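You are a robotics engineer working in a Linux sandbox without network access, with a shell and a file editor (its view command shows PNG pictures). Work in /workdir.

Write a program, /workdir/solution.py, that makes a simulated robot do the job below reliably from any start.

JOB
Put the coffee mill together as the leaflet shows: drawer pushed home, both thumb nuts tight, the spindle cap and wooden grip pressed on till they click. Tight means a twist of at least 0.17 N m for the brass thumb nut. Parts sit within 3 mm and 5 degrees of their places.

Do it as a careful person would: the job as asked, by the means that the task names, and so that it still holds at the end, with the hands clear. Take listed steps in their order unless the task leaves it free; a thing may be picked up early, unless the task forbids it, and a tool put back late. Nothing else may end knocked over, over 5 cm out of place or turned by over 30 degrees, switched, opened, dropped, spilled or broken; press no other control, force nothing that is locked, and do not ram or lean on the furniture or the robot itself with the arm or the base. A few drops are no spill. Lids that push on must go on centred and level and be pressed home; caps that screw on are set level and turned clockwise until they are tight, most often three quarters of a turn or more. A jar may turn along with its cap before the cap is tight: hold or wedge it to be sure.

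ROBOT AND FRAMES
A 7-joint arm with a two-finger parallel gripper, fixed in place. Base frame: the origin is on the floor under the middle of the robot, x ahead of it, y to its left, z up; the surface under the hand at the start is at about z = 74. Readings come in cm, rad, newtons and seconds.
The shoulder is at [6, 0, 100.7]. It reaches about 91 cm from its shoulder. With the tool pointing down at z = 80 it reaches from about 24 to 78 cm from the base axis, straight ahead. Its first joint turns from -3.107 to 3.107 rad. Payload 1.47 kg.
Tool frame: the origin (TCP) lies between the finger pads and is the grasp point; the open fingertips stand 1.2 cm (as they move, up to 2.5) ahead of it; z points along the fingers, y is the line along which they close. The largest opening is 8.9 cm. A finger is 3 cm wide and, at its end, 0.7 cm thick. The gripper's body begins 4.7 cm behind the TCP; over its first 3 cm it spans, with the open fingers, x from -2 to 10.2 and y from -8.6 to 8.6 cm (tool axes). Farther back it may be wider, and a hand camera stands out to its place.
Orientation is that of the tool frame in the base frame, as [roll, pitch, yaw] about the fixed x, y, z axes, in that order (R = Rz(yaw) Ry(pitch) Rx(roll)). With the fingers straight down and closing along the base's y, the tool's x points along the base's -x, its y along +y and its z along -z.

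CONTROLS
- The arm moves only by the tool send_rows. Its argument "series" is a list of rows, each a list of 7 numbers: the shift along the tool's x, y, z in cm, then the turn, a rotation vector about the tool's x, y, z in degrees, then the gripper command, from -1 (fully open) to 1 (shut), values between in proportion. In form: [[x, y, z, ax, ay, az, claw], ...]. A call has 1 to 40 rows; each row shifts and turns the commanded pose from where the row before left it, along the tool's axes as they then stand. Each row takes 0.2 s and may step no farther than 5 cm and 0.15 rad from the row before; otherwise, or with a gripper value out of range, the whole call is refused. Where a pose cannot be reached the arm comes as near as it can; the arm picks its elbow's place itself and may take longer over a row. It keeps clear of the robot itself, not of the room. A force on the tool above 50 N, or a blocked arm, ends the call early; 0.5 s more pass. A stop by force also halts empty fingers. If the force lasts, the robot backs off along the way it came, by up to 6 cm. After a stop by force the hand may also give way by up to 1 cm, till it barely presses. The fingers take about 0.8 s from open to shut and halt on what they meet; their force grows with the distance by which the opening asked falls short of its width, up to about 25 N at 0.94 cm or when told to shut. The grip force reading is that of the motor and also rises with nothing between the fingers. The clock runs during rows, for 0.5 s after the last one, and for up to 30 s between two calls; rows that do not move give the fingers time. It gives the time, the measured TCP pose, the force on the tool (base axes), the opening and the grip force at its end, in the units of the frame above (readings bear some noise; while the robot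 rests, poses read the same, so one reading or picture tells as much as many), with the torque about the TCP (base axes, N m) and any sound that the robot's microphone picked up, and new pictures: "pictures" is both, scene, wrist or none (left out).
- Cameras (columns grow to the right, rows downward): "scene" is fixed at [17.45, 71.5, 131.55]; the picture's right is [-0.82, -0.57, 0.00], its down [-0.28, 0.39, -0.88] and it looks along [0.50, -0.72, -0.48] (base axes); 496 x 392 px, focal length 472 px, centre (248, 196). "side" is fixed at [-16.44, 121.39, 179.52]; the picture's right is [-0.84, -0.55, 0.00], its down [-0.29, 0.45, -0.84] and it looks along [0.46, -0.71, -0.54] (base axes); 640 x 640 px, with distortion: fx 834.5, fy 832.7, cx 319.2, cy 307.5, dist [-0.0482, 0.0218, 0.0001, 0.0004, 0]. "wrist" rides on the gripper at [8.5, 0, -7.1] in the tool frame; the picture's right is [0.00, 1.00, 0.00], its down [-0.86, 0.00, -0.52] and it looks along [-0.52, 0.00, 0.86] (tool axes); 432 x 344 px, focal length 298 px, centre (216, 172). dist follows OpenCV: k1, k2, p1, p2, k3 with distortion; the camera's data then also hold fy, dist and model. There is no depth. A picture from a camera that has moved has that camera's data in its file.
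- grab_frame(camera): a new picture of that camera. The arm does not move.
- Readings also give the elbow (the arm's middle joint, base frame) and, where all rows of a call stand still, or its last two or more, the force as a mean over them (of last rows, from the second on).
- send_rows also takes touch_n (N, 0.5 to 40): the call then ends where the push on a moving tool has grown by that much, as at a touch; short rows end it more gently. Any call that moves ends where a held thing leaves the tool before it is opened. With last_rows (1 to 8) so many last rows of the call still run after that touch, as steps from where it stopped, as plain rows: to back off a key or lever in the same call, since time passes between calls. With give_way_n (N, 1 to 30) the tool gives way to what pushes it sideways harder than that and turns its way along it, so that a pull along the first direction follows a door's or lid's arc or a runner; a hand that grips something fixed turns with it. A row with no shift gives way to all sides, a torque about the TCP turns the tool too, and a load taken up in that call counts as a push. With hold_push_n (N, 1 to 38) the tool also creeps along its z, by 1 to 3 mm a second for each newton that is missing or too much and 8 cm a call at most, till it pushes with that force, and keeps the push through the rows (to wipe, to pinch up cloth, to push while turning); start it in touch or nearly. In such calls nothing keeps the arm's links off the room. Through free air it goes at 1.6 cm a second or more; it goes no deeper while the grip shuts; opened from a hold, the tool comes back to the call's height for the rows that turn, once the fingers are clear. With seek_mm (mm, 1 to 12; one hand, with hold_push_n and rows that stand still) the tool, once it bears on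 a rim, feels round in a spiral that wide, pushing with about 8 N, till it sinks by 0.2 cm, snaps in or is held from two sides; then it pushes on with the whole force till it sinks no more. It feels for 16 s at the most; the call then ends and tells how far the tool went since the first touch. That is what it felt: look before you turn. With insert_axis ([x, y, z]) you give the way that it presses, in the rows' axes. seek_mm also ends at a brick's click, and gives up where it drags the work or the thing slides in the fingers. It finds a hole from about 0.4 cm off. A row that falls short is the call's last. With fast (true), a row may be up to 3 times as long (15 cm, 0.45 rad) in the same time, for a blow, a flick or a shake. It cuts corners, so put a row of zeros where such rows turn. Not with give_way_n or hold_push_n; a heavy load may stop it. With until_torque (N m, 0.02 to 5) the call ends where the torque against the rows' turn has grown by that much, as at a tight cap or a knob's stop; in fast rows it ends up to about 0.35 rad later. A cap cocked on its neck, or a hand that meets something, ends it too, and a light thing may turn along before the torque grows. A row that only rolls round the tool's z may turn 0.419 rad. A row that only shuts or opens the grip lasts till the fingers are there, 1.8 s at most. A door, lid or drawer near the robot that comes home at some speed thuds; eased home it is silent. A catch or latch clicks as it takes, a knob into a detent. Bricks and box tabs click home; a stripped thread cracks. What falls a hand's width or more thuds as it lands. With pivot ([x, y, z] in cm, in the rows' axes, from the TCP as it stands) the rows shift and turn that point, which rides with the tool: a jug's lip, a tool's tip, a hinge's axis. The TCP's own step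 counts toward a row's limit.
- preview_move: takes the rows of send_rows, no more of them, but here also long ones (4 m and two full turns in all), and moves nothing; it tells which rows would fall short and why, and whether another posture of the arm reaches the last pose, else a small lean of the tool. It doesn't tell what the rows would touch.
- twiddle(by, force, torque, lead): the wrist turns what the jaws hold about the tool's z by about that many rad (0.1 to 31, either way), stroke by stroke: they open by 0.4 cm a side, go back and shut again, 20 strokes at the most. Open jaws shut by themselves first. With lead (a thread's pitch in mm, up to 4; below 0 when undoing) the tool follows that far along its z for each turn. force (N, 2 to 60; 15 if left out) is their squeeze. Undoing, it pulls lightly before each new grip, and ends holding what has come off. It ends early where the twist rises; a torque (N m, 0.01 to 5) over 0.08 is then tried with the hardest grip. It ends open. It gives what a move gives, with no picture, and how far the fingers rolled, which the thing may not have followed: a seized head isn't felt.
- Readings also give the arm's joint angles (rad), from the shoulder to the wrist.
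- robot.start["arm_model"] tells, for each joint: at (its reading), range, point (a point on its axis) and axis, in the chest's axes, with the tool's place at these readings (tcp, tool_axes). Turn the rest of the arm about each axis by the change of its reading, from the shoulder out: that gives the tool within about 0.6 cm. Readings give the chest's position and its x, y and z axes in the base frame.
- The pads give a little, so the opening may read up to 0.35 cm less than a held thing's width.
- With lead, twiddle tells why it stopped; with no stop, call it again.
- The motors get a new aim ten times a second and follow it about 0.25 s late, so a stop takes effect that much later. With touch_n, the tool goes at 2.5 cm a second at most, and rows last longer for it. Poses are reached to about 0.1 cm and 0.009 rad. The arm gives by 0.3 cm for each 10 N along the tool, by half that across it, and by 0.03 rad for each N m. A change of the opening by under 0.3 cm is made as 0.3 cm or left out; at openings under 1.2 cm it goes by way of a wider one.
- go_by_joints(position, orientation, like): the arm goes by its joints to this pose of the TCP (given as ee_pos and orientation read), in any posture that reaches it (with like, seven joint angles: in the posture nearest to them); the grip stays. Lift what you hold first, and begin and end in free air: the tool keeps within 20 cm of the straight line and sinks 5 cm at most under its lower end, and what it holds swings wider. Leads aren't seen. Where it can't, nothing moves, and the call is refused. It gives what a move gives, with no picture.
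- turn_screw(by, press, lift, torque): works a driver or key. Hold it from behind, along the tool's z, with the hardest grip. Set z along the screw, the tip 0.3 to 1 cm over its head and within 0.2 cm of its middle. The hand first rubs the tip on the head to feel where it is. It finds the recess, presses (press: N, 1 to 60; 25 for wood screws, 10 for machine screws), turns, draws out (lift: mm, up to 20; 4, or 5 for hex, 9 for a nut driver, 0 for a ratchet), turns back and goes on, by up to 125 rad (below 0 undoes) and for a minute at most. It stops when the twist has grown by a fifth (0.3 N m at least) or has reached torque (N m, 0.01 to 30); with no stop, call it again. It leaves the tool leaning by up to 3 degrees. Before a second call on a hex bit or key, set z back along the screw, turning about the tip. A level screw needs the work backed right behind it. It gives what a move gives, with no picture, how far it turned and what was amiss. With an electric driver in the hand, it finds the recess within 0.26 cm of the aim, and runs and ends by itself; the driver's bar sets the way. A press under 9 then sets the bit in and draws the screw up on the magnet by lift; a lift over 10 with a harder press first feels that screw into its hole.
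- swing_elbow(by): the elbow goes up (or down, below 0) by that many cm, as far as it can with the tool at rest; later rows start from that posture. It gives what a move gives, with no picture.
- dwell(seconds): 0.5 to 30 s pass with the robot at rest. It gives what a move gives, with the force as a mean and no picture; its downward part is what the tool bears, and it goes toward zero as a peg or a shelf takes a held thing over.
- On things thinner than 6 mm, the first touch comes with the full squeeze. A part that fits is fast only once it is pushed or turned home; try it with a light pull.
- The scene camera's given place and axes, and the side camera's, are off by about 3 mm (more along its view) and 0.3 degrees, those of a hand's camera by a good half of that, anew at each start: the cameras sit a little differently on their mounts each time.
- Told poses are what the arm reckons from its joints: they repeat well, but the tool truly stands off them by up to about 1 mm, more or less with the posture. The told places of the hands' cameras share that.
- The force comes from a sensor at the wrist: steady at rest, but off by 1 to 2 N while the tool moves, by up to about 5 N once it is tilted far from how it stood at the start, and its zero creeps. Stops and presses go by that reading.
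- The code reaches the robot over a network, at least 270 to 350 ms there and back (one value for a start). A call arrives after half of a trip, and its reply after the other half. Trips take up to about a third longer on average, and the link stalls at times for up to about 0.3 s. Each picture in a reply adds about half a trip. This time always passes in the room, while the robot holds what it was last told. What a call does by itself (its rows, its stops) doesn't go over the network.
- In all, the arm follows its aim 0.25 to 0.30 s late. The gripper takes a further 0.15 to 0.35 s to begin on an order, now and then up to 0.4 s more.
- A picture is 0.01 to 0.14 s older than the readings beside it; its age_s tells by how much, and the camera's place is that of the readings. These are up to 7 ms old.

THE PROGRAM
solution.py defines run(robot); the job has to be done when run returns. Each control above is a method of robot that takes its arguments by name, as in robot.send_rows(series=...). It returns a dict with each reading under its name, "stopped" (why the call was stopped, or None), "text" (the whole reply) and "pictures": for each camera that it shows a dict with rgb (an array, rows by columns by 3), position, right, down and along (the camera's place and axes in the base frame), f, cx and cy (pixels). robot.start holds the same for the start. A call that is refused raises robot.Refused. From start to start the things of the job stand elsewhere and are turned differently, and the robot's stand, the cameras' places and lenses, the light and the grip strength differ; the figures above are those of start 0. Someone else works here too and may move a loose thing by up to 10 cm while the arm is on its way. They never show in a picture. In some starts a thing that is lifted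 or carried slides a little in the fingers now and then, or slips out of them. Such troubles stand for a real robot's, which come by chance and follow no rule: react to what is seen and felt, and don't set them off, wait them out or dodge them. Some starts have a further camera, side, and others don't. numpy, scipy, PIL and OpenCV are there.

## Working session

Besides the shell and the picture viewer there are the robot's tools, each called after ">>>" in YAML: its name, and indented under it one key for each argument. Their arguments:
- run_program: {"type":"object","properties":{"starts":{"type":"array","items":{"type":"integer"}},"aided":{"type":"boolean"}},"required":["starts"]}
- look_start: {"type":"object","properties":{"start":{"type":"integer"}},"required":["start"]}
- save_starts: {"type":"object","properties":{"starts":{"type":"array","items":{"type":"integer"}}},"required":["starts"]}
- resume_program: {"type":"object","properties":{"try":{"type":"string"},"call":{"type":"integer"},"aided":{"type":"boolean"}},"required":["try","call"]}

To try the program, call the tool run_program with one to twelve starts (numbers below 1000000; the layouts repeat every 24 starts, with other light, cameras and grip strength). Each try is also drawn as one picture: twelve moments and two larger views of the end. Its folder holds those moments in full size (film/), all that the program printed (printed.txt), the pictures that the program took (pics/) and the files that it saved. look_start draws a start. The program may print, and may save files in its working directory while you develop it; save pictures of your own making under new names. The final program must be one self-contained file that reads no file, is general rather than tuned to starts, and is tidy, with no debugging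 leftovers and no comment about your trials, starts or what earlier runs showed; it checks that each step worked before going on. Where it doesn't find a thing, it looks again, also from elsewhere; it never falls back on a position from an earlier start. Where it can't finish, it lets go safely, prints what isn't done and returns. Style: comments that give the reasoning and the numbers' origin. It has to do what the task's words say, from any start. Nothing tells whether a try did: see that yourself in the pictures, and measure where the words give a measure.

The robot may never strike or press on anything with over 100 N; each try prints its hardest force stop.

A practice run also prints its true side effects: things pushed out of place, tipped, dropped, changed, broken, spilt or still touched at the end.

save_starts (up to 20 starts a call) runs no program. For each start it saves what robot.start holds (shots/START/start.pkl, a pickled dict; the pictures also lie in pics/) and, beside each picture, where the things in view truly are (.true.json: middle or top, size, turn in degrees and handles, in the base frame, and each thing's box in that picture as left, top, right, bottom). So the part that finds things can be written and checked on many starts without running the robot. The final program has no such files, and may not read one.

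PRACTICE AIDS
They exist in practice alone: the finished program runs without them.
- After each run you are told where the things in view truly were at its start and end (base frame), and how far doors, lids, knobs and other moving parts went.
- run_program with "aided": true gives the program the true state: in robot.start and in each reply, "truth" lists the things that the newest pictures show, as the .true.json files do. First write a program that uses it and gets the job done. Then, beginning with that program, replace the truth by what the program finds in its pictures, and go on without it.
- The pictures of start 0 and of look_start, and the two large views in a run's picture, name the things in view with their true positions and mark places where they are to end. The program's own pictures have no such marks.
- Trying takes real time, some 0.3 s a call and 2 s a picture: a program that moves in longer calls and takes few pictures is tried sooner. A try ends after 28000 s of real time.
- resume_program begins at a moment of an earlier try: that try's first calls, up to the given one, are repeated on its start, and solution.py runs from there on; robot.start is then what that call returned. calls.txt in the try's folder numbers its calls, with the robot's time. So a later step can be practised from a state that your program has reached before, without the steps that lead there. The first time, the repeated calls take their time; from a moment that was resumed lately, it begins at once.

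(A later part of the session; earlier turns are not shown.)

```bash
cd /workdir; cat src/f_plan.py src/g_parts.py dev/t_plan.py dev/dbg_find.py dev/data.py dev/t_find.py
```

```text
# ---------------------------------------------------------------- keeping clear

WALL = 98.0                     # the wall behind the table, less a centimetre
ROOMY = 3.0                     # gaps are not measured beyond this


@lru_cache(maxsize=64)
def hand_balls(opening):
    """Balls (x, y, z, radius) that fill the hand, in the tool's frame; the sizes are
    the task's, and for the links and the camera's bracket those seen in pictures."""
    tip, half, balls = finger_reach(opening), opening / 2, []
    for side in (1, -1):
        balls += [(x, side * (half + y), tip - 0.1, 0.1) for x in (-1.4, 0, 1.4) for y in (0.1, 0.6)]
        balls += [(x, side * (half + r), tip - back, r) for back, r in ((0.35, 0.35), (1, 0.38), (1.7, 0.42), (2.5, 0.48), (3.3, 0.55))
                  for x in np.linspace(r - 1.5, 1.5 - r, 4)]
        balls += [(x, side * (half + out), tip - back, r) for back, out, r in ((4.6, 1.15, 1.15), (6.1, 1.9, 1.3), (7.7, 2.9, 1.4))
                  for x in (-0.4, 0.4)]
    balls += [(x, y, -5.6, 1.0) for x in (-1.4, 0, 1.4) for y in np.linspace(-4.2, 4.2, 7)]
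    balls += [(0, y, -8.3, 2.9) for y in (-2.4, 0, 2.4)] + [(0, 0, z, 4.2) for z in (-13, -18, -23)]
    balls += [(-4.7, y, -10.2, 2.0) for y in (-1.2, 1.2)] + [(9, 0, -7, 2.1), (6.8, 0, -8.8, 1.6), (4.5, 0, -10.5, 1.6)]
    return np.array(balls)


def posed(poses, balls):
    """Balls carried by each of many poses."""
    centres = balls[:, :3] @ np.swapaxes(poses[..., :3, :3], -1, -2) + poses[..., None, :3, 3]
    return np.concatenate([centres, np.broadcast_to(balls[:, 3:], (*centres.shape[:-1], 1))], -1)


def dots(points):
    return np.c_[points, np.zeros(len(points))]


def forearm_balls(pivots):
    """Balls round the forearm and the wrist, for rows of the joints' pivots."""
    shares = np.linspace(0.2, 1, 5)[:, None]
    centres = pivots[:, None, 3] * (1 - shares) + pivots[:, None, 5] * shares
    return np.concatenate([centres, np.full((*centres.shape[:-1], 1), 6.5)], -1)


def clearance(balls, things, room=True):
    """The smallest gap between each row of balls and the things, the table and the wall."""
    flat = balls.reshape(-1, 4)
    centres, radii = flat[:, :3], flat[:, 3]
    gaps = np.minimum(centres[:, 2] - TABLE, WALL - centres[:, 0]) - radii if room else np.full(len(flat), ROOMY)
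    low, high = centres.min(0) - radii.max() - ROOMY, centres.max(0) + radii.max() + ROOMY
    for thing in things:
        middle = thing.middle
        if length(middle - np.clip(middle, low, high)) > thing.shape.radius:
            continue
        local = carry(inverse(thing.pose), centres)
        near = np.nonzero(np.maximum(thing.shape.bounds[0] - local, local - thing.shape.bounds[1]).max(1) < radii + ROOMY)[0]
        for solid in thing.shape.solids if len(near) else ():
            own = carry(solid.back, local[near])
            close = np.maximum(solid.bounds[0] - own, own - solid.bounds[1]).max(1) < radii[near] + np.minimum(gaps[near], ROOMY)
            gaps[near[close]] = np.minimum(gaps[near[close]], solid.distance(own[close]) - radii[near[close]])
    return np.minimum(gaps.reshape(balls.shape[:-1]).min(-1), ROOMY)


def raised(poses, vector):
    return shift(*vector) @ poses


def backed(poses, distance):
    return poses @ shift(z=-distance)


# ---------------------------------------------------------------- grasps

class Pinch:
    """A line on a part that can lie between the pads, which then close along `across` to `width`."""

    def __init__(self, width, foot, top, across=Y, cost=0.0):
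        self.width, self.across, self.cost = width, unit(across), cost
        self.foot, self.top = (end * Z if np.isscalar(end) else np.array(end, float) for end in (foot, top))


class Grasp:
    """The tool's pose in a part's frame, and the fingers' opening on it and beside it."""

    def __init__(self, tool, width, opening, cost=0.0):
        self.tool, self.width, self.opening, self.cost = tool, width, opening, cost


HOVER = 6.0                     # the fingers come in and go out straight over this distance
WAY_IN = (0, 0.8, 2, 3.6, HOVER)


@lru_cache(maxsize=None)
def grasps_of(part):
    """The ways to lay the pads on a part's pinches: from all round, more or less deep,
    in the pads' middle or off it.  The more of the line they cover, the surer they hold."""
    grasps = []
    for pinch in part.pinches:
        span, along = length(pinch.top - pinch.foot), unit(pinch.top - pinch.foot)
        line, reach = np.linspace(pinch.foot, pinch.top, 21), finger_reach(pinch.width)
        frame = shift(*line[10])
        frame[:3, :3] = np.transpose([np.cross(along, pinch.across), pinch.across, -along])
        depths = np.arange(min(0.35, span / 2) - span / 2, span / 2 + 1.5, 0.15 + span / 12)
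        for pitch, depth, aside in itertools.product(range(-180, 180, 15), depths, (0, -0.8, 0.8)):
            tool = frame @ turn(Y, pitch) @ shift(aside, 0, depth - reach)
            x, _, z = carry(inverse(tool), line).T
            inside = np.minimum(1.45 - np.abs(x), np.minimum(reach - z, z - reach + 3.8))
            covered = span * np.mean(inside > 0.02)
            if covered > min(0.45, 0.75 * span) and inside.max() > 0.3:
                cost = pinch.cost + 3 * (1 - min(covered / min(span, 2.6), 1)) + 2 * max(0, 1 - inside.max()) + 0.5 * abs(aside)
                grasps += [Grasp(tool, pinch.width, pinch.width + 1.5, cost), Grasp(tool, pinch.width, pinch.width + 0.8, cost + 1.5)]
    alone = [Thing(part.shape, np.eye(4))]
    return [grasp for opening in {grasp.opening for grasp in grasps}
            for group in [[grasp for grasp in grasps if grasp.opening == opening]]
            for grasp, gap in zip(group, clearance(posed(np.array(
                [[backed(grasp.tool, way) for way in WAY_IN] for grasp in group]), hand_balls(opening)), alone, False).min(1))
            if gap > 0.22]


class Planner:
    """Chooses how the hand takes and sets down a part, and its way between poses, among known things."""

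    def __init__(self, arm, things):
        self.arm, self.things = arm, things

    def awkwardness(self, tools):
        """A cost for hand poses: leaning is bad, and so is a wrist turned far from its middle."""
        lean = angle_between(tools[..., :3, 2], -Z)
        outward = (tools[..., :3, 3] - self.arm.shoulder) * [1, 1, 0]
        level = (tools[..., :3, 0] + tools[..., :3, 2] * tools[..., 2:3, 0]) * [1, 1, 0]
        return np.where(lean < 95, (lean / 22) ** 2 + (angle_between(level, outward) / 130) ** 2, np.inf)

    def cost_of(self, sweeps, cost):
        """Add to the cost of candidates what their reach and their gaps are worth.  A sweep is an
        opening, and for each candidate the poses that the hand passes with it."""
        cost = cost.copy()
        gaps = np.full(len(cost), ROOMY)
        for opening, poses in sweeps:
            left = np.nonzero(np.isfinite(cost) & (gaps > 0.06))[0]
            if len(left):
                gaps[left] = np.minimum(gaps[left], clearance(posed(poses[left], hand_balls(opening)), self.things).min(1))
        cost[gaps <= 0.06] = np.inf
        left = np.nonzero(np.isfinite(cost))[0]
        if len(left):
            ends = np.concatenate([poses[left][:, [0, -1]] for _, poses in sweeps], 1)
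            joints, reached = self.arm.solve(ends)
            reached &= clearance(forearm_balls(self.arm.forward(joints)[1]), self.things) > 1
            joints = joints.reshape(len(left), -1, 7)
            # Straight rows would flip the wrist where its middle joint passes through zero.
            smooth = (np.ptp(joints, axis=1).max(1) < 1.0) & (np.abs(joints[..., 5]).min(1) > 0.22)
            stretched = np.maximum(0, 0.9 - joints[..., 3].min(1)) + np.maximum(0, np.abs(joints[..., 6]).max(1) - 2.7)
            cost[left] += np.where(reached.reshape(len(left), -1).all(1) & smooth, 6 * stretched, np.inf)
        return cost + 0.35 / np.maximum(gaps, 0.06)

    def taking(self, grasp, tools, lift):
        return self.cost_of([(grasp.opening, np.stack([backed(tools, way) for way in WAY_IN], 1)),
                             (grasp.width, np.stack([raised(tools, share * lift) for share in (0, 0.5, 1)], 1))],
                            self.awkwardness(tools))

    def putting(self, grasp, tools, entry):
        return self.cost_of([(grasp.opening, np.stack([backed(tools, way) for way in WAY_IN], 1)),
                             (grasp.width, np.stack([raised(tools, share * entry) for share in (0, 0.15, 0.4, 0.7, 1)], 1))],
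                            1.5 * self.awkwardness(tools))

    def carrying(self, part, lift, goals, entry, extra=0.0):
        """The cheapest grasp that takes a part and brings it to one of the goals: the grasp,
        the part's pose as the grasp takes it, and the goal.  None if there is none."""
        starts, grasps = part.alike(part.pose), grasps_of(part)
        tools = np.array([grasp.tool for grasp in grasps])[:, None]
        taking = self.awkwardness(starts @ tools)
        for number, grasp in enumerate(grasps):
            taking[number, posed(starts @ grasp.tool, hand_balls(grasp.width)[[0, 4]])[..., 2].min(1) < TABLE + 0.16] = np.inf
        bounds = [grasp.cost for grasp in grasps] + taking.min(1) + (1.5 * self.awkwardness(goals @ tools) + extra).min(1)
        best, choice = np.inf, None
        for number in np.argsort(bounds):
            if bounds[number] + 0.6 >= best:
                break
            grasp = grasps[number]
            take = self.taking(grasp, starts @ grasp.tool, lift)
            if bounds[number] - taking[number].min() + take.min() < best:
                put = self.putting(grasp, goals @ grasp.tool, entry) + extra
                if grasp.cost + take.min() + put.min() < best:
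                    best, choice = grasp.cost + take.min() + put.min(), (grasp, starts[take.argmin()], goals[put.argmin()])
        self.cost = best  #D
        return choice

    def gaps_along(self, joints, balls):
        tools, pivots, _ = self.arm.forward(joints)
        return tools, np.minimum(clearance(posed(tools, balls), self.things), clearance(forearm_balls(pivots), self.things))

    def route(self, goal, balls):
        """Joint angles to go through to a pose, straight in the joints from one to the next:
        directly, or over poses above the start and the end.  None if there is no such way."""
        heights = (3, 7, 12, 18, 25)
        ends = []
        for pose, joints in ((self.arm.pose, self.arm.joints), (goal, self.arm.solve(goal)[0][0])):
            inward = unit((self.arm.shoulder - pose[:3, 3]) * [1, 1, 0])
            solved, reached = self.arm.solve([raised(pose, height * (Z + pull * inward)) for height in heights for pull in (0, 0.5, 1.2)])
            ends.append([(0, joints)] + [(height + 2, options[able.argmax()]) for height, options, able
                                         in zip(heights, solved.reshape(-1, 3, 7), reached.reshape(-1, 3)) if able.any()])
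        rims, rim_gaps = self.gaps_along([end[0][1] for end in ends], balls)

        @lru_cache(maxsize=None)
        def free(*pair):
            a, b = (ends[side][number][1] for side, number in pair)
            tools, gaps = self.gaps_along(np.linspace(a, b, 2 + int(np.abs(b - a) @ (45, 45, 20, 35, 15, 20, 7))), balls)
            # The arm cuts corners, so a way keeps 2 cm clear, except near an end that is itself tighter.
            need = np.min([min(gap, 0.7 * gap) - 0.05 + 0.2 * length(tools[:, :3, 3] - rim[:3, 3]) for rim, gap in zip(rims, rim_gaps)], 0)
            return (gaps > np.minimum(need, 2.0)).all()

        for i, j in sorted(itertools.product(*(range(len(end)) for end in ends)), key=lambda pair: ends[0][pair[0]][0] + ends[1][pair[1]][0]):
            if free((0, 0), (0, i)) and free((1, j), (1, 0)) and free((0, i), (1, j)):
                return [ends[0][i][1]] * (i > 0) + [ends[1][j][1]] * (j > 0) + [ends[1][0][1]]
        return None


# ---------------------------------------------------------------- the parts and their seats

def both_ways(width, foot, top, across, cost=0.0):
    return [Pinch(width, foot, top, side * np.array(across), cost) for side in (1, -1)]


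def new_parts():
    """The mill's parts.  Large and plain ones come first, since what is found is left out of later
    searches.  The widths are what the fingers read on them; a pinch far from the weight costs more."""
    rim = both_ways(0.66, (4.95, 0, 2.95), (5.38, 0, 4.2), (1.25, 0, -0.43))
    bar = [pinch for x in (0, -2, 2, -3.6, 3.6) for pinch in both_ways(2.2, (x, 0, 0), (x, 0, 0.8), Y, 0.5 * abs(x))]
    hub = both_ways(2.4, 0.05, 1.3, Y) + both_ways(1.14, (3.3, 0, 0.55), (3.3, 0, 1.2), Y, 3)
    knob = [Pinch(1.41, (0, KNOB, 0.9), (0, KNOB, 2.05), turn(Z, yaw)[:3, 0]) for yaw in range(0, 360, 45)]
    walls = [pinch for x in (0, -2.6, 2.6) for pinch in both_ways(0.99, (x, -0.5, 3.0), (x, -0.5, 4.8), Y, 0.4 * abs(x))]
    walls += [pinch for x in (-4.38, 4.38) for y in (2.0, 5.5, 9) for pinch in both_ways(0.48, (x, y, 2), (x, y, 4), X, 3)]
    walls += both_ways(0.48, (0, 11.06, 2), (0, 11.06, 4), Y, 3)
    return [Part("hopper", HOPPER, BRASS, rim, lies=45),
            Part("bridge", BRIDGE, BLACK, bar, spins=2, flips=True),
            Part("crank", CRANK, BLACK, hub, spins=1),
            *(Part("lid", LID, WOOD, knob, spins=1) for _ in range(2)),
            Part("drawer", DRAWER, WOOD, walls, spins=1),
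            Part("washer", WASHER, RED, [Pinch(2.8, 0, 0.4)], flips=True),
            Part("wheel", WHEEL, STEEL, [Pinch(4.0, 0, 0.8)], flips=True),
            Part("burr", BURR, DULL_STEEL, [Pinch(4.2, 0.05, 2.55)], flips=True),
            Part("spindle", SPINDLE, DULL_STEEL, [Pinch(0.8, 4.8, 10.4)], lies=85),
            Part("collar", COLLAR, STEEL, [Pinch(2.2, 0, 0.8)], flips=True),
            Part("spring", SPRING, STEEL, [Pinch(1.6, 0, 1.95)], flips=True),
            *(Part("pillar", PILLAR, BRASS, [Pinch(1.6, 0, 4.7)], flips=True) for _ in range(2)),
            Part("bush", BUSH, BRONZE, [Pinch(2.4, 0.8, 1.5)], lies=55),
            *(Part("nut", NUT, PALE_BRASS, [Pinch(2.4, 0.4, 1.4)]) for _ in range(2)),
            Part("cap", CAP, BRASS, [Pinch(1.76, 0, 1.2)]),
            Part("grip", GRIP, WOOD, [Pinch(2.76, 2.2, 3.4)], lies=82)]


TIP, STUD_TOP = 19.3, 15.9      # heights in the mill of the spindle's and the studs' ends


class Step:
    """A step of the leaflet: a part, its seat in the mill's frame, and the heights
    in the mill at which its foot has to find an opening on its way down."""

    def __init__(self, name, seat, *gates):
        self.name, self.seat, self.gates = name, seat, gates


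STEPS = [Step("drawer", shift(0, -6.5, 1.15)),
         Step("burr", shift(z=7.8), 9.3),
         Step("spindle", shift(z=6.0), 10.4, 7.6),
         Step("spring", shift(z=10.4), TIP),
         Step("collar", shift(z=12.35), TIP),
         *(Step("pillar", shift(x, 0, 9.0), STUD_TOP) for x in (-STUD, STUD)),
         Step("hopper", shift(z=9.35), TIP, 10.4),
         Step("bridge", shift(z=13.7), TIP, STUD_TOP),
         Step("bush", shift(z=13.7), TIP, 14.5),
         *(Step("nut", shift(x, 0, 14.5), STUD_TOP) for x in (-STUD, STUD)),
         *(Step("lid", shift(z=13.25) @ turn(Z, yaw), 15.2, 13.6) for yaw in (0, 180)),
         Step("wheel", shift(z=15.25), TIP),
         Step("washer", shift(z=16.05), TIP),
         Step("crank", shift(z=16.45), TIP, 18.0),
         Step("cap", shift(z=18.15), TIP),
         Step("grip", shift(THROW, 0, 17.75), 19.65)]
import sys,time; sys.path.insert(0,'/workdir/dev')
from dbg_find import *
import geo
class R: start=geo.start(0)
arm=Arm(R)
def describe(tool):
    return f"lean{angle_between(tool[:3,2],-Z):.0f} j7={np.degrees(arm.solve(tool)[0][0,6]):.0f}"
for l in map(int,sys.argv[1:]):
    d=pickle.load(open(f'/workdir/tmp/world{l}.pkl','rb')); fixed=[Thing(s,p) for s,p in zip((LEFT_BOARD,RIGHT_BOARD,MILL,LEAFLET),d[2])]
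    if 'parts' not in globals(): parts=new_parts()
    for p,q in zip(parts,d[3]): p.pose=q; p.mounted=False
    mill=fixed[2]; mill.pose=shift(56,(fixed[0].pose[1,3]+fixed[1].pose[1,3])/2,74)@turn(Z,-90); out=[]; T0=time.time()
    for st in STEPS:
        p=[p for p in parts if p.name==st.name and not p.mounted][0]; t=time.time()
        P=Planner(arm,fixed+[x for x in parts if x is not p])
        goal=mill.pose@st.seat; entry=(st.gates[0]-st.seat[2,3]+1.2)*Z if st.gates else mill.pose[:3,1]*-8.5
        if st.name=='drawer': goal=goal@shift(0,-4.5,0)
        if st.name=='nut': goal=goal@shift(z=.8)
        c=P.carrying(p,3*Z,p.alike(goal),entry)
        if c is None: out.append(f'!!{st.name} {time.time()-t:.1f}s')
        elif len(sys.argv)<4 or P.cost>9 or time.time()-t>3:
            g,a,b=c; out.append(f'{st.name} c{P.cost:.1f} g{g.cost:.1f} o{g.opening-g.width:.1f} tipz{carry(g.tool,[0,0,finger_reach(g.width)])} {describe(a@g.tool)} > {describe(b@g.tool)} {time.time()-t:.1f}s')
        p.pose=mill.pose@st.seat; p.mounted=True
    print(l,f'{time.time()-T0:.0f}s',('\n   ' if len(sys.argv)<4 else ' | ').join(out),flush=True)
import sys,time; sys.path.insert(0,'/workdir/dev')
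from data import *
P=pickle.load(open('/workdir/dev/poses.pkl','rb'))
def world(l):
    d=dataset(l); lens,V=views_of(d); e,tt,F,PP=pickle.load(open(f'/workdir/tmp/world{l}.pkl','rb')); lens.error,lens.table_tint=e,tt
    fixed=[Thing(s,p) for s,p in zip((LEFT_BOARD,RIGHT_BOARD,MILL,LEAFLET),F)]; parts=new_parts()
    for p,q in zip(parts,PP): p.pose=q
    return lens,V,fixed,parts
if __name__=='__main__':
  ims=[]
  for a in sys.argv[1:]:
    l,k=map(int,a.split(':')); lens,V,fixed,parts=world(l); S=V[:18]; p=parts[k]
    known=fixed+[x for x in parts[:k] if x.pose is not None]
    tr=[q for n,q,_ in P[l][1] if NAMES[n] is p.shape]
    sd=seeds(p,S,known,75.5,[b.middle for b in fixed[:2]],6); print(l,p.name,'seeds',np.round(sd,1)[:,:2].tolist())
    for q in tr or [p.pose]:
        T=Thing(p.shape,q); vs=nearest_views(S,T.middle,5); s=fit(T,vs,known,(1,1,1,15,15,15)); print('  true',T.middle,round(s,2),colour_of(T,vs,known),believe(p,q,S,known)[0],[round(float(v.sweep(p.shape,T.pose,np.zeros((1,3)))[0]),2) for v in vs])
        ims+=[draw(v,[T],220,T,known) for v in vs[:4]]
  tile(ims)
import pickle,glob,cv2,numpy as np,sys
sys.path.insert(0,'/workdir/tmp')
np.set_printoptions(precision=2,suppress=True,linewidth=170)
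def dataset(l):
    d=pickle.load(open(glob.glob(f'/workdir/runs/0[23][90]_start{96+l}/data.pkl')[0],'rb'))
    for v in d['views']: v['rgb']=cv2.imdecode(v['png'],1)
    return d
from sol import *
from geo import tile
def views_of(d):
    lens=Lens(d['views'][0],d['views'][0]['tool']); V=[]
    for v in d['views']:
        V.append(View(v,lens,v['opening'])); V[-1].name=v['name']
    return lens,V
NAMES={'coffee mill':MILL,'ring burr':BURR,'mill spindle':SPINDLE,'coil spring':SPRING,'spring collar':COLLAR,'bean hopper':HOPPER,'brass pillar':PILLAR,'hopper lid':LID,'iron bridge':BRIDGE,'bearing bush':BUSH,'setting wheel':WHEEL,'fibre washer':WASHER,'crank handle':CRANK,'mill drawer':DRAWER,'brass thumb nut':NUT,'spindle cap':CAP,'wooden grip':GRIP}
def true_things(truth):
    out=[]
    for t in truth:
        if t['name'] not in NAMES: continue
        s=NAMES[t['name']]; T=Thing(s,shift(*t['centre'])@turn(Z,t['yaw'])@shift(*-s.middle)); T.name=t['name']; T.tilt=t['tilt']; T.t=t; out.append(T)
    return out
def draw(view,things,k=3,focus=None,others=None,held=(),edges=True,gamma=.7,pad=14):
    im=(255*(view.rgb[...,::-1]/255.)**gamma).astype(np.uint8); o=np.zeros(2)
    if focus is not None:
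        px=view.project(carry(focus.pose,focus.shape.skin))[0]; a=np.clip(px.min(0)-pad,0,view.size-20).astype(int); b=np.clip(px.max(0)+pad,a+20,view.size).astype(int)
        im=im[a[1]:b[1],a[0]:b[0]]; o=a
        if k>20: k=k/max(im.shape[:2])
    im=cv2.resize(im,None,fx=k,fy=k,interpolation=cv2.INTER_CUBIC)
    P=lambda p:tuple(np.int32(((p-o+.5)*k-.5)*8))
    if edges:
        for p in view.edges[0]: cv2.circle(im,P(p),4,(255,255,0),-1,8,3)
    for t in things:
        n=view.outline(t,[x for x in (things if others is None else others) if x is not t],t in held)
        pts,_,miss,_=view.match(t,n,2)
        for p,m in zip(view.project(pts)[0],miss): cv2.circle(im,P(p),8,(0,255,0) if abs(m)<1 else (0,0,255),-1,16,3)
    return im
def old_views(pattern,lens=None):
    V=[]
    for f in sorted(glob.glob('/workdir/runs/'+pattern)):
        c=pickle.load(open(f,'rb')); T=shift(*c['p']); T[:3,:3]=c['R']
        lens=lens or Lens(c,T); V.append(View(c,lens,c.get('opening',8.88))); V[-1].name=f.split('/')[-1][:-4]; V[-1].truth=c.get('truth')
    return lens,V
import sys,time; sys.path.insert(0,'/workdir/dev')
from data import *
P=pickle.load(open('/workdir/dev/poses.pkl','rb'))
def survey(l,verbose=True):
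    d=dataset(l); lens,V=views_of(d); S=V[:18]; t=time.time()
    learn_table_tint(lens,S); B=find_boards(S); m=find_mill(S); calibrate(lens,S,[*B,m],[m]); face_front(m,nearest_views(S,m.middle,7)); lf=find_leaflet(S,B[1])
    C=find_clutter(S,[m,lf]); known=[*B,m,lf,*C]; out=[]; parts=new_parts()
    find_parts(parts,S,known,[b.middle for b in B])
    for p in parts:
        if p.pose is None: out.append(f'!!{p.name} missing'); continue
        tr=[length(carry(q,p.shape.middle)-p.middle) for n,q,_ in P[l][1] if NAMES[n] is p.shape]
        e=min(tr) if tr else 0
        if p.worth<.58 or e>.4 or (tilt_of(p.pose)>20 and p.name!='grip'): out.append(f"{p.name} {p.worth:.2f} e{e:.1f} {np.round(p.middle,1).tolist()} t{tilt_of(p.pose):.0f}")
    if verbose: print(l,f'{time.time()-t:.0f}s',' | '.join(out),flush=True)
    return lens,V,known,parts
if __name__=='__main__':
    for l in map(int,sys.argv[1:]):
        lens,V,known,parts=survey(l)
        pickle.dump((lens.error,lens.table_tint,[t.pose for t in known[:4]],[p.pose for p in parts]),open(f'/workdir/tmp/world{l}.pkl','wb'))
```

View /workdir/start0/pics/000_side.png

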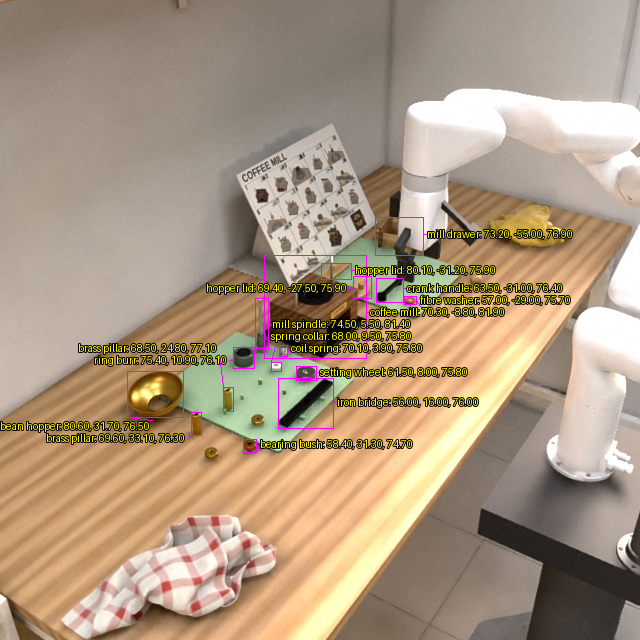

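```bash
cd /workdir; cat dev/collect.py; cat tmp/geo.py | head -80; ls tmp | head -100; ls runs | tail -40
```

```text
import pickle
def run(robot):
    A=Arm(robot); out=[]; truth={}
    c=robot.start['pictures']['wrist']; cam=shift(*c['position']); cam[:3,:3]=np.array([c['right'],c['down'],c['along']]).T
    mount=inverse(A.pose)@cam
    log=open('log.txt','w',buffering=1)
    def shot(name,tool):
        q,ok=A.solve(tool)
        if not ok[0]: print(name,'no ik',file=log); return False
        try: A.jump(tool,q[0])
        except robot.Refused as e: print(name,'refused',e,file=log); return False
        o=robot.grab_frame(camera='wrist'); c=dict(o['pictures']['wrist'])
        c['png']=cv2.imencode('.png',c.pop('rgb'))[1]; c.update(name=name,tool=A.pose,opening=A.opening,truth=o['truth']); out.append(c)
        print(name,A.text.split('\n')[0][:60],np.round(A.pose[:3,3]-tool[:3,3],2),np.round(np.degrees(rotation_vector(inverse(tool)@A.pose)),2),np.round(A.joints-q[0],2),file=log)
        for t in o['truth']: truth[t['name'],tuple(np.round(np.array(t['centre'][:2])/1.5))]=t
        return True
    def at(cpos,R):
        T=R.copy(); T[:3,3]=cpos-R[:3,:3]@mount[:3,3]; return T
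    az=np.linspace(-54,54,9)
    if A.pose[1,3]>0: az=az[::-1]
    T=A.pose.copy(); T[2,3]=max(T[2,3],110); q,ok=A.solve(T); A.jump(T,q[0])
    for r,p,aa in ((58,20,az),(72,40,az[::-1])):
        for a in aa: shot(f'sv{r}_{a:.0f}',at(np.array([6+r*np.cos(np.radians(a)),r*np.sin(np.radians(a)),106]),hand_down(a,p)))
    def view(name,target,dist,yaw,pitch,zmin):
        R=hand_down(yaw,pitch); al=R[:3,:3]@mount[:3,2]
        for d in np.arange(dist,40,1.):
            T=at(np.array(target)-d*al,R)
            if T[2,3]>=zmin: break
        return shot(name,T)
    m=[t for t in truth.values() if t['name']=='coffee mill'][0]
    for y,p in ((-140,0),(-70,15),(0,30),(70,15),(140,0)): view(f'mill{y}',[*m['centre'][:2],84],20,y,p,97)
    things=sorted(truth.values(),key=lambda t:t['centre'][1])
    for t in things:
        if not any(k in t['name'] for k in ('nut','cap','grip','bush','spring','pillar','burr','spindle','crank h')): continue
        a=heading(np.array(t['centre'])-[6,0,0]); r=length(np.array(t['centre'][:2])-[6,0])
        view('c_'+t['name'],t['centre'],20,a,15 if r<68 else 35,96.5)
    pickle.dump(dict(views=out,truth=list(truth.values())),open('data.pkl','wb'))
import numpy as np, pickle, cv2, json
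def ray(c,u,v):
    fy=c.get('fy',c['f'])
    x,y=(u-c['cx'])/c['f'],(v-c['cy'])/fy
    if 'dist' in c:
        K=np.array([[c['f'],0,c['cx']],[0,fy,c['cy']],[0,0,1]])
        x,y=cv2.undistortPoints(np.array([[[u,v]]],float),K,np.array(c['dist'],float))[0,0]
    d=x*np.array(c['right'])+y*np.array(c['down'])+np.array(c['along'])
    return np.array(c['position']),d/np.linalg.norm(d)
def tri(rays):
    A=np.zeros((3,3));b=np.zeros(3)
    for o,d in rays:
        M=np.eye(3)-np.outer(d,d);A+=M;b+=M@o
    return np.linalg.solve(A,b)
def onz(c,u,v,z):
    o,d=ray(c,u,v);return o+d*(z-o[2])/d[2]
def start(s): return pickle.load(open(f'/workdir/shots/{s}/start.pkl','rb'))
def load(f): return pickle.load(open(f,'rb'))
def proj(c,P):
    d=np.asarray(P,float)-c['position'];z=d@c['along']
    return np.stack([c['cx']+c['f']*(d@c['right'])/z,c['cy']+c['f']*(d@c['down'])/z],-1)
def rect(c,o,eu,ev,ur,vr,s=60,gamma=1.0,grid=True,tick=1.0):
    "plane picture: u to the right, v upward"
    u=np.arange(ur[0],ur[1],1/s);v=np.arange(vr[1],vr[0],-1/s)
    P=np.array(o,float)+u[None,:,None]*np.array(eu,float)+v[:,None,None]*np.array(ev,float)
    q=proj(c,P).astype(np.float32)-0.5
    im=cv2.remap(c['rgb'][...,::-1],q[...,0],q[...,1],cv2.INTER_CUBIC)
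    im=(255*(im/255.)**gamma).astype(np.uint8)
    if grid:
        ov=im.copy()
        for a in np.arange(np.ceil(ur[0]/tick),ur[1]/tick)*tick:
            x=int(round((a-ur[0])*s));cv2.line(ov,(x,0),(x,im.shape[0]),(255,255,0),1);cv2.putText(im,f'{a:g}',(x+1,10),0,.35,(0,0,255),1)
        for a in np.arange(np.ceil(vr[0]/tick),vr[1]/tick)*tick:
            y=int(round((vr[1]-a)*s));cv2.line(ov,(0,y),(im.shape[1],y),(255,255,0),1);cv2.putText(im,f'{a:g}',(1,y-2),0,.35,(0,0,255),1)
        im=cv2.addWeighted(ov,.3,im,.7,0)
    return im
def side(c,xy,ur,vr,**k):
    d=np.r_[np.array(xy)-c['position'][:2],0];d/=np.linalg.norm(d)
    return rect(c,[*xy,0],np.cross(d,[0,0,1]),[0,0,1],ur,vr,**k)
def top(c,xyz,w,h=None,yaw=0,**k):
    h=h or w;a=np.radians(yaw)
    return rect(c,xyz,[np.sin(a),-np.cos(a),0],[np.cos(a),np.sin(a),0],(-w,w),(-h,h),**k)
def tile(ims,W=1900,out='/workdir/tmp/z.png'):
    rows=[[]];w=0
    for i in ims:
        if w+i.shape[1]>W and rows[-1]: rows.append([]);w=0
        rows[-1].append(i);w+=i.shape[1]+4
    R=[]
    for r in rows:
        h=max(i.shape[0] for i in r)
        R.append(np.hstack([cv2.copyMakeBorder(i,0,h-i.shape[0]+4,0,4,0) for i in r]))
    w=max(i.shape[1] for i in R)
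    cv2.imwrite(out,np.vstack([cv2.copyMakeBorder(i,0,0,0,w-i.shape[1],0) for i in R]))
def circ(c,im,ctr,r,col,k,R=np.eye(3)):
    a=np.linspace(0,2*np.pi,60);P=np.array(ctr)+r*(np.outer(np.cos(a),R[:,0])+np.outer(np.sin(a),R[:,1]))
    cv2.polylines(im,[(proj(c,P)*k*16-8).astype(np.int32)],True,col,1,cv2.LINE_AA,4)
def big(c,k,gamma=.6):
    return cv2.resize((255*(c['rgb'][...,::-1]/255.)**gamma).astype(np.uint8),None,fx=k,fy=k,interpolation=cv2.INTER_CUBIC)
a.py
geo.py
kin.py
lib0.py
m0.png
m1.png
mem.txt
mo.py
mont.py
t1.py
t2.py
t3.py
t3a.py
tab.py
world0.pkl
world1.pkl
world10.pkl
world11.pkl
world12.pkl
world13.pkl
world14.pkl
world15.pkl
world16.pkl
world17.pkl
world18.pkl
world19.pkl
world2.pkl
world20.pkl
world21.pkl
world22.pkl
world23.pkl
world3.pkl
world4.pkl
world5.pkl
world6.pkl
world7.pkl
world8.pkl
world9.pkl
z.png
z2.png
013_start85
014_start37
015_start37
016_start37
017_start85
018_start85
019_start85
020_start85
021_start85
022_start85
023_start85
024_start85
025_start85
026_start85
027_start85
028_start85
029_start100
029_start101
029_start102
029_start103
029_start104
029_start105
029_start106
029_start107
029_start96
029_start97
029_start98
029_start99
030_start108
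030_start109
030_start110
030_start111
030_start112
030_start113
030_start114
030_start115
030_start116
030_start117
030_start118
030_start119
```

```bash
cd /workdir; cat tmp/lib0.py; ls runs/028_start85 runs/029_start96; cat runs/028_start85/printed.txt | head -60
```

```text
import numpy as np, cv2, pickle, json
from scipy.spatial.transform import Rotation as Rot
np.set_printoptions(precision=2,suppress=True,linewidth=170)
CAM_P=np.array([8.5,0,-7.1]); 
CAM_R=np.array([[0,1,0],[-0.856,0,-0.517],[-0.517,0,0.856]]).T
def rz(a): return Rot.from_euler('z',a,degrees=True).as_matrix()
def ry(a): return Rot.from_euler('y',a,degrees=True).as_matrix()
def rx(a): return Rot.from_euler('x',a,degrees=True).as_matrix()
def down(yaw=0,pitch=0):
    "camera side toward azimuth yaw; pitch>0 tilts the fingers toward the camera side"
    return rz(yaw)@ry(-pitch)@np.diag([1.,-1,-1])
def rodr(v): return cv2.Rodrigues(np.asarray(v,float))[0]
def logr(R): return Rot.from_matrix(R).as_rotvec()
LOG=open('log.txt','a',buffering=1)
_p=print
def print(*a): _p(*a,file=LOG)
class Arm:
    def __init__(s,robot):
        s.r=robot; s.take(robot.start); s.cp,s.cR=s.p,s.R; s.g=-1; s.n=0
        s.m={k:np.array(v) for k,v in pickle.load(open('/workdir/shots/0/start.pkl','rb'))['arm_model'].items()} if 'arm_model' not in robot.start else {k:np.array(v) for k,v in robot.start['arm_model'].items()}
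    def fk(s,q):
        m=s.m;R=np.eye(3);t=np.zeros(3);P=[];A=[]
        for i in range(7):
            p=R@m['point'][i]+t;a=R@m['axis'][i];P.append(p);A.append(a)
            Q=rodr(a/np.linalg.norm(a)*(q[i]-m['at'][i]))
            R=Q@R;t=Q@(t-p)+p
        x=R@m['tcp']+t;P=np.array(P);A=np.array(A)
        return x+[0,0,100.7],R@m['tool_axes'].T,np.vstack([np.cross(A,x-P).T/30,A.T])
    def ik(s,p,R):
        az=np.arctan2(p[1],p[0]-6); q=np.array([az,0.4,0,1.5,0,1.2,0.])
        x,Q,J=s.fk(q); q[6]=(np.arctan2((Q.T@R)[1,0],(Q.T@R)[0,0]))
        for i in range(100):
            x,Q,J=s.fk(q); e=np.r_[(p-x)/30,logr(R@Q.T)]
            if np.linalg.norm(e)<1e-4: break
            J[:,2]=0
            d=J.T@np.linalg.solve(J@J.T+1e-3*np.eye(6),e); q=q+d/max(1,np.abs(d).max()/0.3)
        q[6]=(q[6]+np.pi)%(2*np.pi)-np.pi
        return q,np.linalg.norm(e)<3e-3 and (q>s.m['range'][:,0]).all() and (q<s.m['range'][:,1]).all()
    def take(s,o):
        s.o=o; s.p=np.array(o['ee_pos'],float); s.R=Rot.from_euler('xyz',o['orientation']).as_matrix(); s.q=np.array(o['joint angles']); return o
    def rows(s,wps,step=4.0,turn=0.13):
        rows=[];p,R=s.cp,s.cR
        for (q,Q) in wps:
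            q=np.array(q,float); Q=R if Q is None else Q
            rv=Rot.from_matrix(R.T@Q).as_rotvec()
            n=max(1,int(np.ceil(max(np.linalg.norm(q-p)/step,np.linalg.norm(rv)/turn))))
            d=(q-p)/n; dR=Rot.from_rotvec(rv/n).as_matrix()
            for i in range(n):
                rows.append([*(R.T@d),*np.degrees(rv/n),s.g]); R=R@dR
            p=q
        return [[float(x) for x in r] for r in rows]
    def go(s,p,R=None,step=4.0,turn=0.13,**k):
        rows=s.rows([(p,R)],step,turn)
        while rows:
            o=s.take(s.r.send_rows(series=rows[:40],**k)); rows=rows[40:]
            if o['stopped']: break
        R=s.cR if R is None else R; p=np.array(p,float)
        if 'out of reach' in o['text']: print('SHORT',p,s.p); s.cp,s.cR=s.p,s.R; assert np.linalg.norm(p-s.p)<3
        elif o['stopped'] and 'measured one' in o['stopped']: s.cp,s.cR=s.p,s.R
        elif o['stopped']:
            d=p-s.cp; s.cp=s.cp+d*((s.p-s.cp)@d)/(d@d+1e-9); s.cR=s.R if np.linalg.norm(logr(R.T@s.cR))>.01 else R
        else:
            s.cp,s.cR=p,R
            if np.linalg.norm(o['contact_force'])<2.5: s.cp=p+.3*(s.p-p); s.cR=rodr(.3*logr(s.R@R.T))@R
        return o
    def jump(s,p,R):
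        q,ok=s.ik(np.array(p,float),R)
        if not ok: print('no ik',p); return None
        o=s.take(s.r.go_by_joints(position=[float(x) for x in p],orientation=[float(x) for x in Rot.from_matrix(R).as_euler('xyz')],like=[float(x) for x in q])); s.cp,s.cR=s.p,s.R; return o
    def grip(s,g):
        s.g=g; return s.take(s.r.send_rows(series=[[0,0,0,0,0,0,g]]))
    def look(s,name=None,cam='wrist'):
        o=s.r.grab_frame(camera=cam)
        if name:
            c=o['pictures'][cam]; c['truth']=o.get('truth'); c['p']=s.p; c['R']=s.R; c['opening']=s.o['opening']
            pickle.dump(c,open(name+'.pkl','wb')); cv2.imwrite(name+'.png',c['rgb'][...,::-1])
        return o
    def viewpose(s,target,dist,R):
        a=R@CAM_R[:,2]; c=np.array(target)-dist*a
        return c-R@CAM_P
    def show(s,t=''):
        o=s.o; print(t,'t',o['t'],'p',s.p,'rpy',np.degrees(o['orientation']),'F',o['contact_force'],'M',o['moment'],'open',o['opening'],o['gripper_force'],(o['stopped'] or '')[:75], [l for l in o['text'].split('\n') if not l.startswith(('stopped','t:','ee_','orient','contact','moment','opening','gripper_f','joint','elbow','chest'))])

def G(w): return float(np.clip(1-2*w/8.89,-1,1))
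def tip(w): return np.interp(w,[0,1.1,2.2,3.6,5.3,7.07,8.89],[2.47,2.54,2.57,2.45,2.25,1.87,1.25])
runs/028_start85:
calls.txt
dr2_g.pkl
dr2_g.png
dr_g.pkl
dr_g.png
drawer_c.pkl
drawer_c.png
film
film.png
in0.pkl
in0.png
in1.pkl
in1.png
in2.pkl
in2.png
in3.pkl
in3.png
in4.pkl
in4.png
log.txt
pics
printed.txt
solution.py

runs/029_start96:
calls.txt
data.pkl
film
film.png
log.txt
pics
printed.txt
solution.py
```

```bash
cd /workdir; cat tmp/t3.py | head -120; cat runs/030_start110/log.txt | head -12; cat runs/030_start110/calls.txt | head -12
```

```text
def G(w): return float(np.clip(1-2*w/8.89,-1,1))
def tip(w): return np.interp(w,[0,1.1,2.2,3.6,5.3,7.07,8.89],[2.47,2.54,2.57,2.45,2.25,1.87,1.25])
def run(robot):
    A=Arm(robot)
    M=np.array([68.9,-6.4]); ex=rz(-93)[:2,0]; ey=rz(-93)[:2,1]
    def tr(name): print('   ',[(t['name'],t['centre'],t['yaw'],t['tilt']) for t in robot.grab_frame(camera='scene')['truth'] if name[:4] in t['name'] or 'spindle' in t['name'] or 'coffee' in t['name']])
    def move(p,R,hi=100):
        def inn(p,z):
            r=np.linalg.norm(p[:2]-np.array([6,0])); return [*(p[:2] if r<64 else [6,0]+(p[:2]-np.array([6,0]))*64/r),z]
        p=np.array(p,float)
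        if A.cp[2]<hi-1: A.go(A.cp+[0,0,min(6,hi-A.cp[2])]); A.go(inn(A.cp,hi))
        ya=lambda R: np.degrees(np.arctan2(R[1,0],R[0,0]))
        if abs(ya(R)-ya(A.cR))>150: A.go((A.cp+inn(p,hi))/2,down((ya(R)+ya(A.cR))/2))
        A.go(inn(p,hi),R)
        if p[2]+6<hi: A.go(p+[0,0,6])
        A.go(p,R)
    def held(w):
        if abs(A.o['opening']-w)>.15: A.show('LOST'); raise SystemExit
    def pick(name,pt,R,w,pre=1.2):
        A.g=G(w+pre); p=np.array(pt)-R[:,2]*tip(w); move(p,R); A.grip(1); A.show(name+' grip'); A.look(name+'_g'); A.go(p+[0,0,2],step=1); A.show('lift'); held(w)
    def put(name,pt,R,w,up,F=4,hi=101,n=2):
        p=np.array(pt)-R[:,2]*tip(w); move(p+[0,0,up+.4],R,hi); A.look(name+'_a'); held(w)
        for i in range(n):
            A.go(p-[0,0,.5],step=.15,touch_n=F); A.show(f'  above seat {A.p[2]-p[2]:.2f}')
            if A.p[2]-p[2]<.15: break
        A.look(name+'_b')
    def leave(name,w,pre=1.0):
        A.grip(G(w+pre)); A.go([*A.cp[:2],max(99,A.cp[2]+3)]); A.look(name+'_c'); tr(name)
    def p2():
        u=rz(-24)[:,0]; c=np.array([66.9,17.7,75.6])
        pick('pillar',c-1.6*u+[0,0,.5],down(-24,50),1.6)
        put('pillar',np.r_[M+6.8*ex,83+2.35+1.6]+.5*rz(-93)[:,0],down(-93,-40),1.6,6.9,hi=103); leave('pillar',1.6)
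    def bridge():
        pick('bridge',[51,21-3.6,75.5],down(90),2.2)
        put('bridge',np.r_[M+3.6*ex,87.6],down(87),2.2,5.7); leave('bridge',2.2)
    def bush():
        pick('bush',[57,20,75.6],down(0),2.4)
        put('bush',np.r_[M,88.55],down(-3),2.4,5.7); leave('bush',2.4)
    def nut(k):
        xy,s=[([56.4,40.6],1),([48.3,38.6],-1)][k]
        pick('nut',[*xy,74.4],down(0),2.5)
        put('nut',np.r_[M+6.8*s*ex,88.9],down(-3-90*s),2.5,1.4,n=1)
        o=A.take(robot.twiddle(by=25,lead=1.0,torque=.25,force=25)); A.show('twiddle'); A.cp,A.cR=A.p,A.R; A.look('nut_t')
    def p1():
        pick('pillar1',[73.3,6.6,77.0],down(-40),1.6,.8)
        put('pillar1',np.r_[M-6.8*ex,86.0],down(87),1.6,6.9); leave('pillar1',1.6)
    def p2():
        pick('pillar2',np.r_[70.6,38.7,76.8]+.4*rz(31)[:,0],down(31,25),1.6)
        put('pillar2',np.r_[M+6.8*ex,85.8]+.4*rz(-3)[:,0],down(-3,25),1.6,6.9); leave('pillar2',1.6)
    def hopper():
        def pose(c,z,az,lean=20):
            u=rz(az)[:,0]
            R=rodr(np.radians(lean)*np.cross([0,0,1],u))@down(az+90)
            tp=np.array([*c,z+4.2])+5.45*u+R[:,2]*1.3
            return tp-R[:,2]*tip(.4),R
        A.g=G(2.4); p,R=pose([72.3,27.8],74.8,200)
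        A.go([*A.cp[:2],100]); A.go([60,10,100],down(-60))
        A.go([*p[:2],100],R); A.go(p-R[:,2]*4); A.go(p,step=1); A.grip(1); A.show('hopper grip')
        A.go(p+[0,0,3],step=1)
        A.go(p+[0,0,20]); p,R=pose(M,94.8,177); A.go(p,R); held(.68)
        p,R=pose(M,88,177); A.go(p,step=.5,touch_n=4); A.show('down')
        p,R=pose(M,82.5,177); A.go(p,step=.2,touch_n=4); A.show('down')
        A.grip(G(2.0)); A.go(A.cp-R[:,2]*5); A.go(A.cp+[0,0,7]); A.look('hop6'); tr('bean')
    A.jump([50,-20,100],down(0))
    c=np.array([70.7,-39.4,0]); f=rz(-5)[:,0]
    R=down(85)
    pick('dr',c-7.02*f+[0,0,77.0],R,.45,2); tr('drawer')
    A.go(A.cp+[0,0,5]); A.go([50,-35,88]); A.go([48,-20,88],down(0)); A.go([52,-6,88],down(-93)); tr('drawer')
    A.go([52,-6,77.5],step=.2,touch_n=4); A.show('down'); leave('drawer',.45,2)
    t=[t for t in robot.grab_frame(camera='scene')['truth'] if 'drawer' in t['name']][0]
    c=np.array([*t['centre'][:2],0]); f=rz(t['yaw']-90)[:,0]
    pick('dr2',c+4.55*f+[0,0,77.6],down(t['yaw']),1.0,2); tr('drawer')
    f=-np.r_[ey,0]; z=77.6+1.15+tip(1); m=np.r_[M,z]
    A.go(m+f*(6.6+11.3+.5+.7),down(-93)); A.look('in0'); tr('drawer')
    A.go(m+f*(6.6+3.5),step=.4,touch_n=5); A.show('in'); A.look('in1'); tr('drawer')
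    A.grip(G(2)); A.go(A.cp+[0,0,4]); tr('drawer'); A.look('in2')
    A.g=1; m=np.r_[M,76.9+2.47]; A.go(m+f*16+[0,0,5],down(-3)); A.go(m+f*16); A.look('in3')
    for F in (3,6,10,15):
        A.go(m+f*9,step=.2,touch_n=F); A.show(f'push {F} {(A.p-m)@f:.2f}'); tr('drawer')
    A.go(A.cp+f*3); A.go(A.cp+[0,0,12]); A.look('in4')
sv58_54 t: 5.0 [-0.06  0.03  0.07] [-0.16  0.11  0.19] [-0.2  -0.    0.2   0.    0.01 -0.   -0.  ]
sv58_40 t: 6.7 [ 0.07 -0.1   0.05] [0.3  0.11 0.21] [-0.09 -0.    0.09  0.    0.02 -0.   -0.01]
sv58_27 t: 9.2 [-0.05  0.1   0.02] [-0.06 -0.   -0.09] [ 0.02 -0.   -0.02  0.   -0.01  0.    0.  ]
sv58_14 t: 11.0 [-0.03  0.03  0.02] [-0.04 -0.   -0.13] [ 0.13 -0.   -0.13  0.   -0.01  0.    0.01]
sv58_0 t: 13.0 [-0.02  0.05 -0.01] [-0.09 -0.   -0.  ] [ 0.24 -0.   -0.24  0.   -0.02  0.    0.01]
sv58_-14 t: 15.8 [0.01 0.08 0.01] [-0.   -0.   -0.09] [ 0.35 -0.   -0.35  0.   -0.02  0.    0.02]
sv58_-27 t: 17.9 [ 0.    0.16 -0.05] [ 0.15 -0.   -0.17] [ 0.04 -0.   -0.04  0.    0.   -0.   -0.  ]
sv58_-40 t: 19.7 [-0.01 -0.02  0.05] [ 0.07 -0.    0.06] [ 0.16 -0.   -0.16  0.   -0.01  0.    0.  ]
sv58_-54 t: 21.5 [-0.02  0.02  0.03] [-0.01 -0.    0.08] [ 0.29 -0.   -0.28  0.   -0.02  0.    0.02]
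sv72_-54 t: 23.6 [-0.02  0.05 -0.02] [ 0.04 -0.24 -0.15] [ 0.   -0.   -0.   -0.    0.01  0.01 -0.01]
sv72_-40 t: 25.5 [ 0.11  0.17 -0.01] [ 0.09 -0.12  0.14] [ 0.01 -0.   -0.01 -0.    0.01  0.   -0.  ]
sv72_-27 t: 28.1 [-0.01 -0.1   0.13] [-0.09  0.16 -0.14] [ 0.   -0.   -0.    0.    0.01 -0.   -0.01]
1 1.1 s go_by_joints
2 5.0 s go_by_joints
3 5.3 s grab_frame
4 6.7 s go_by_joints
5 7.0 s grab_frame
6 9.2 s go_by_joints
7 9.5 s grab_frame
8 11.0 s go_by_joints
9 11.3 s grab_frame
10 13.0 s go_by_joints
11 13.3 s grab_frame
12 15.8 s go_by_joints
```

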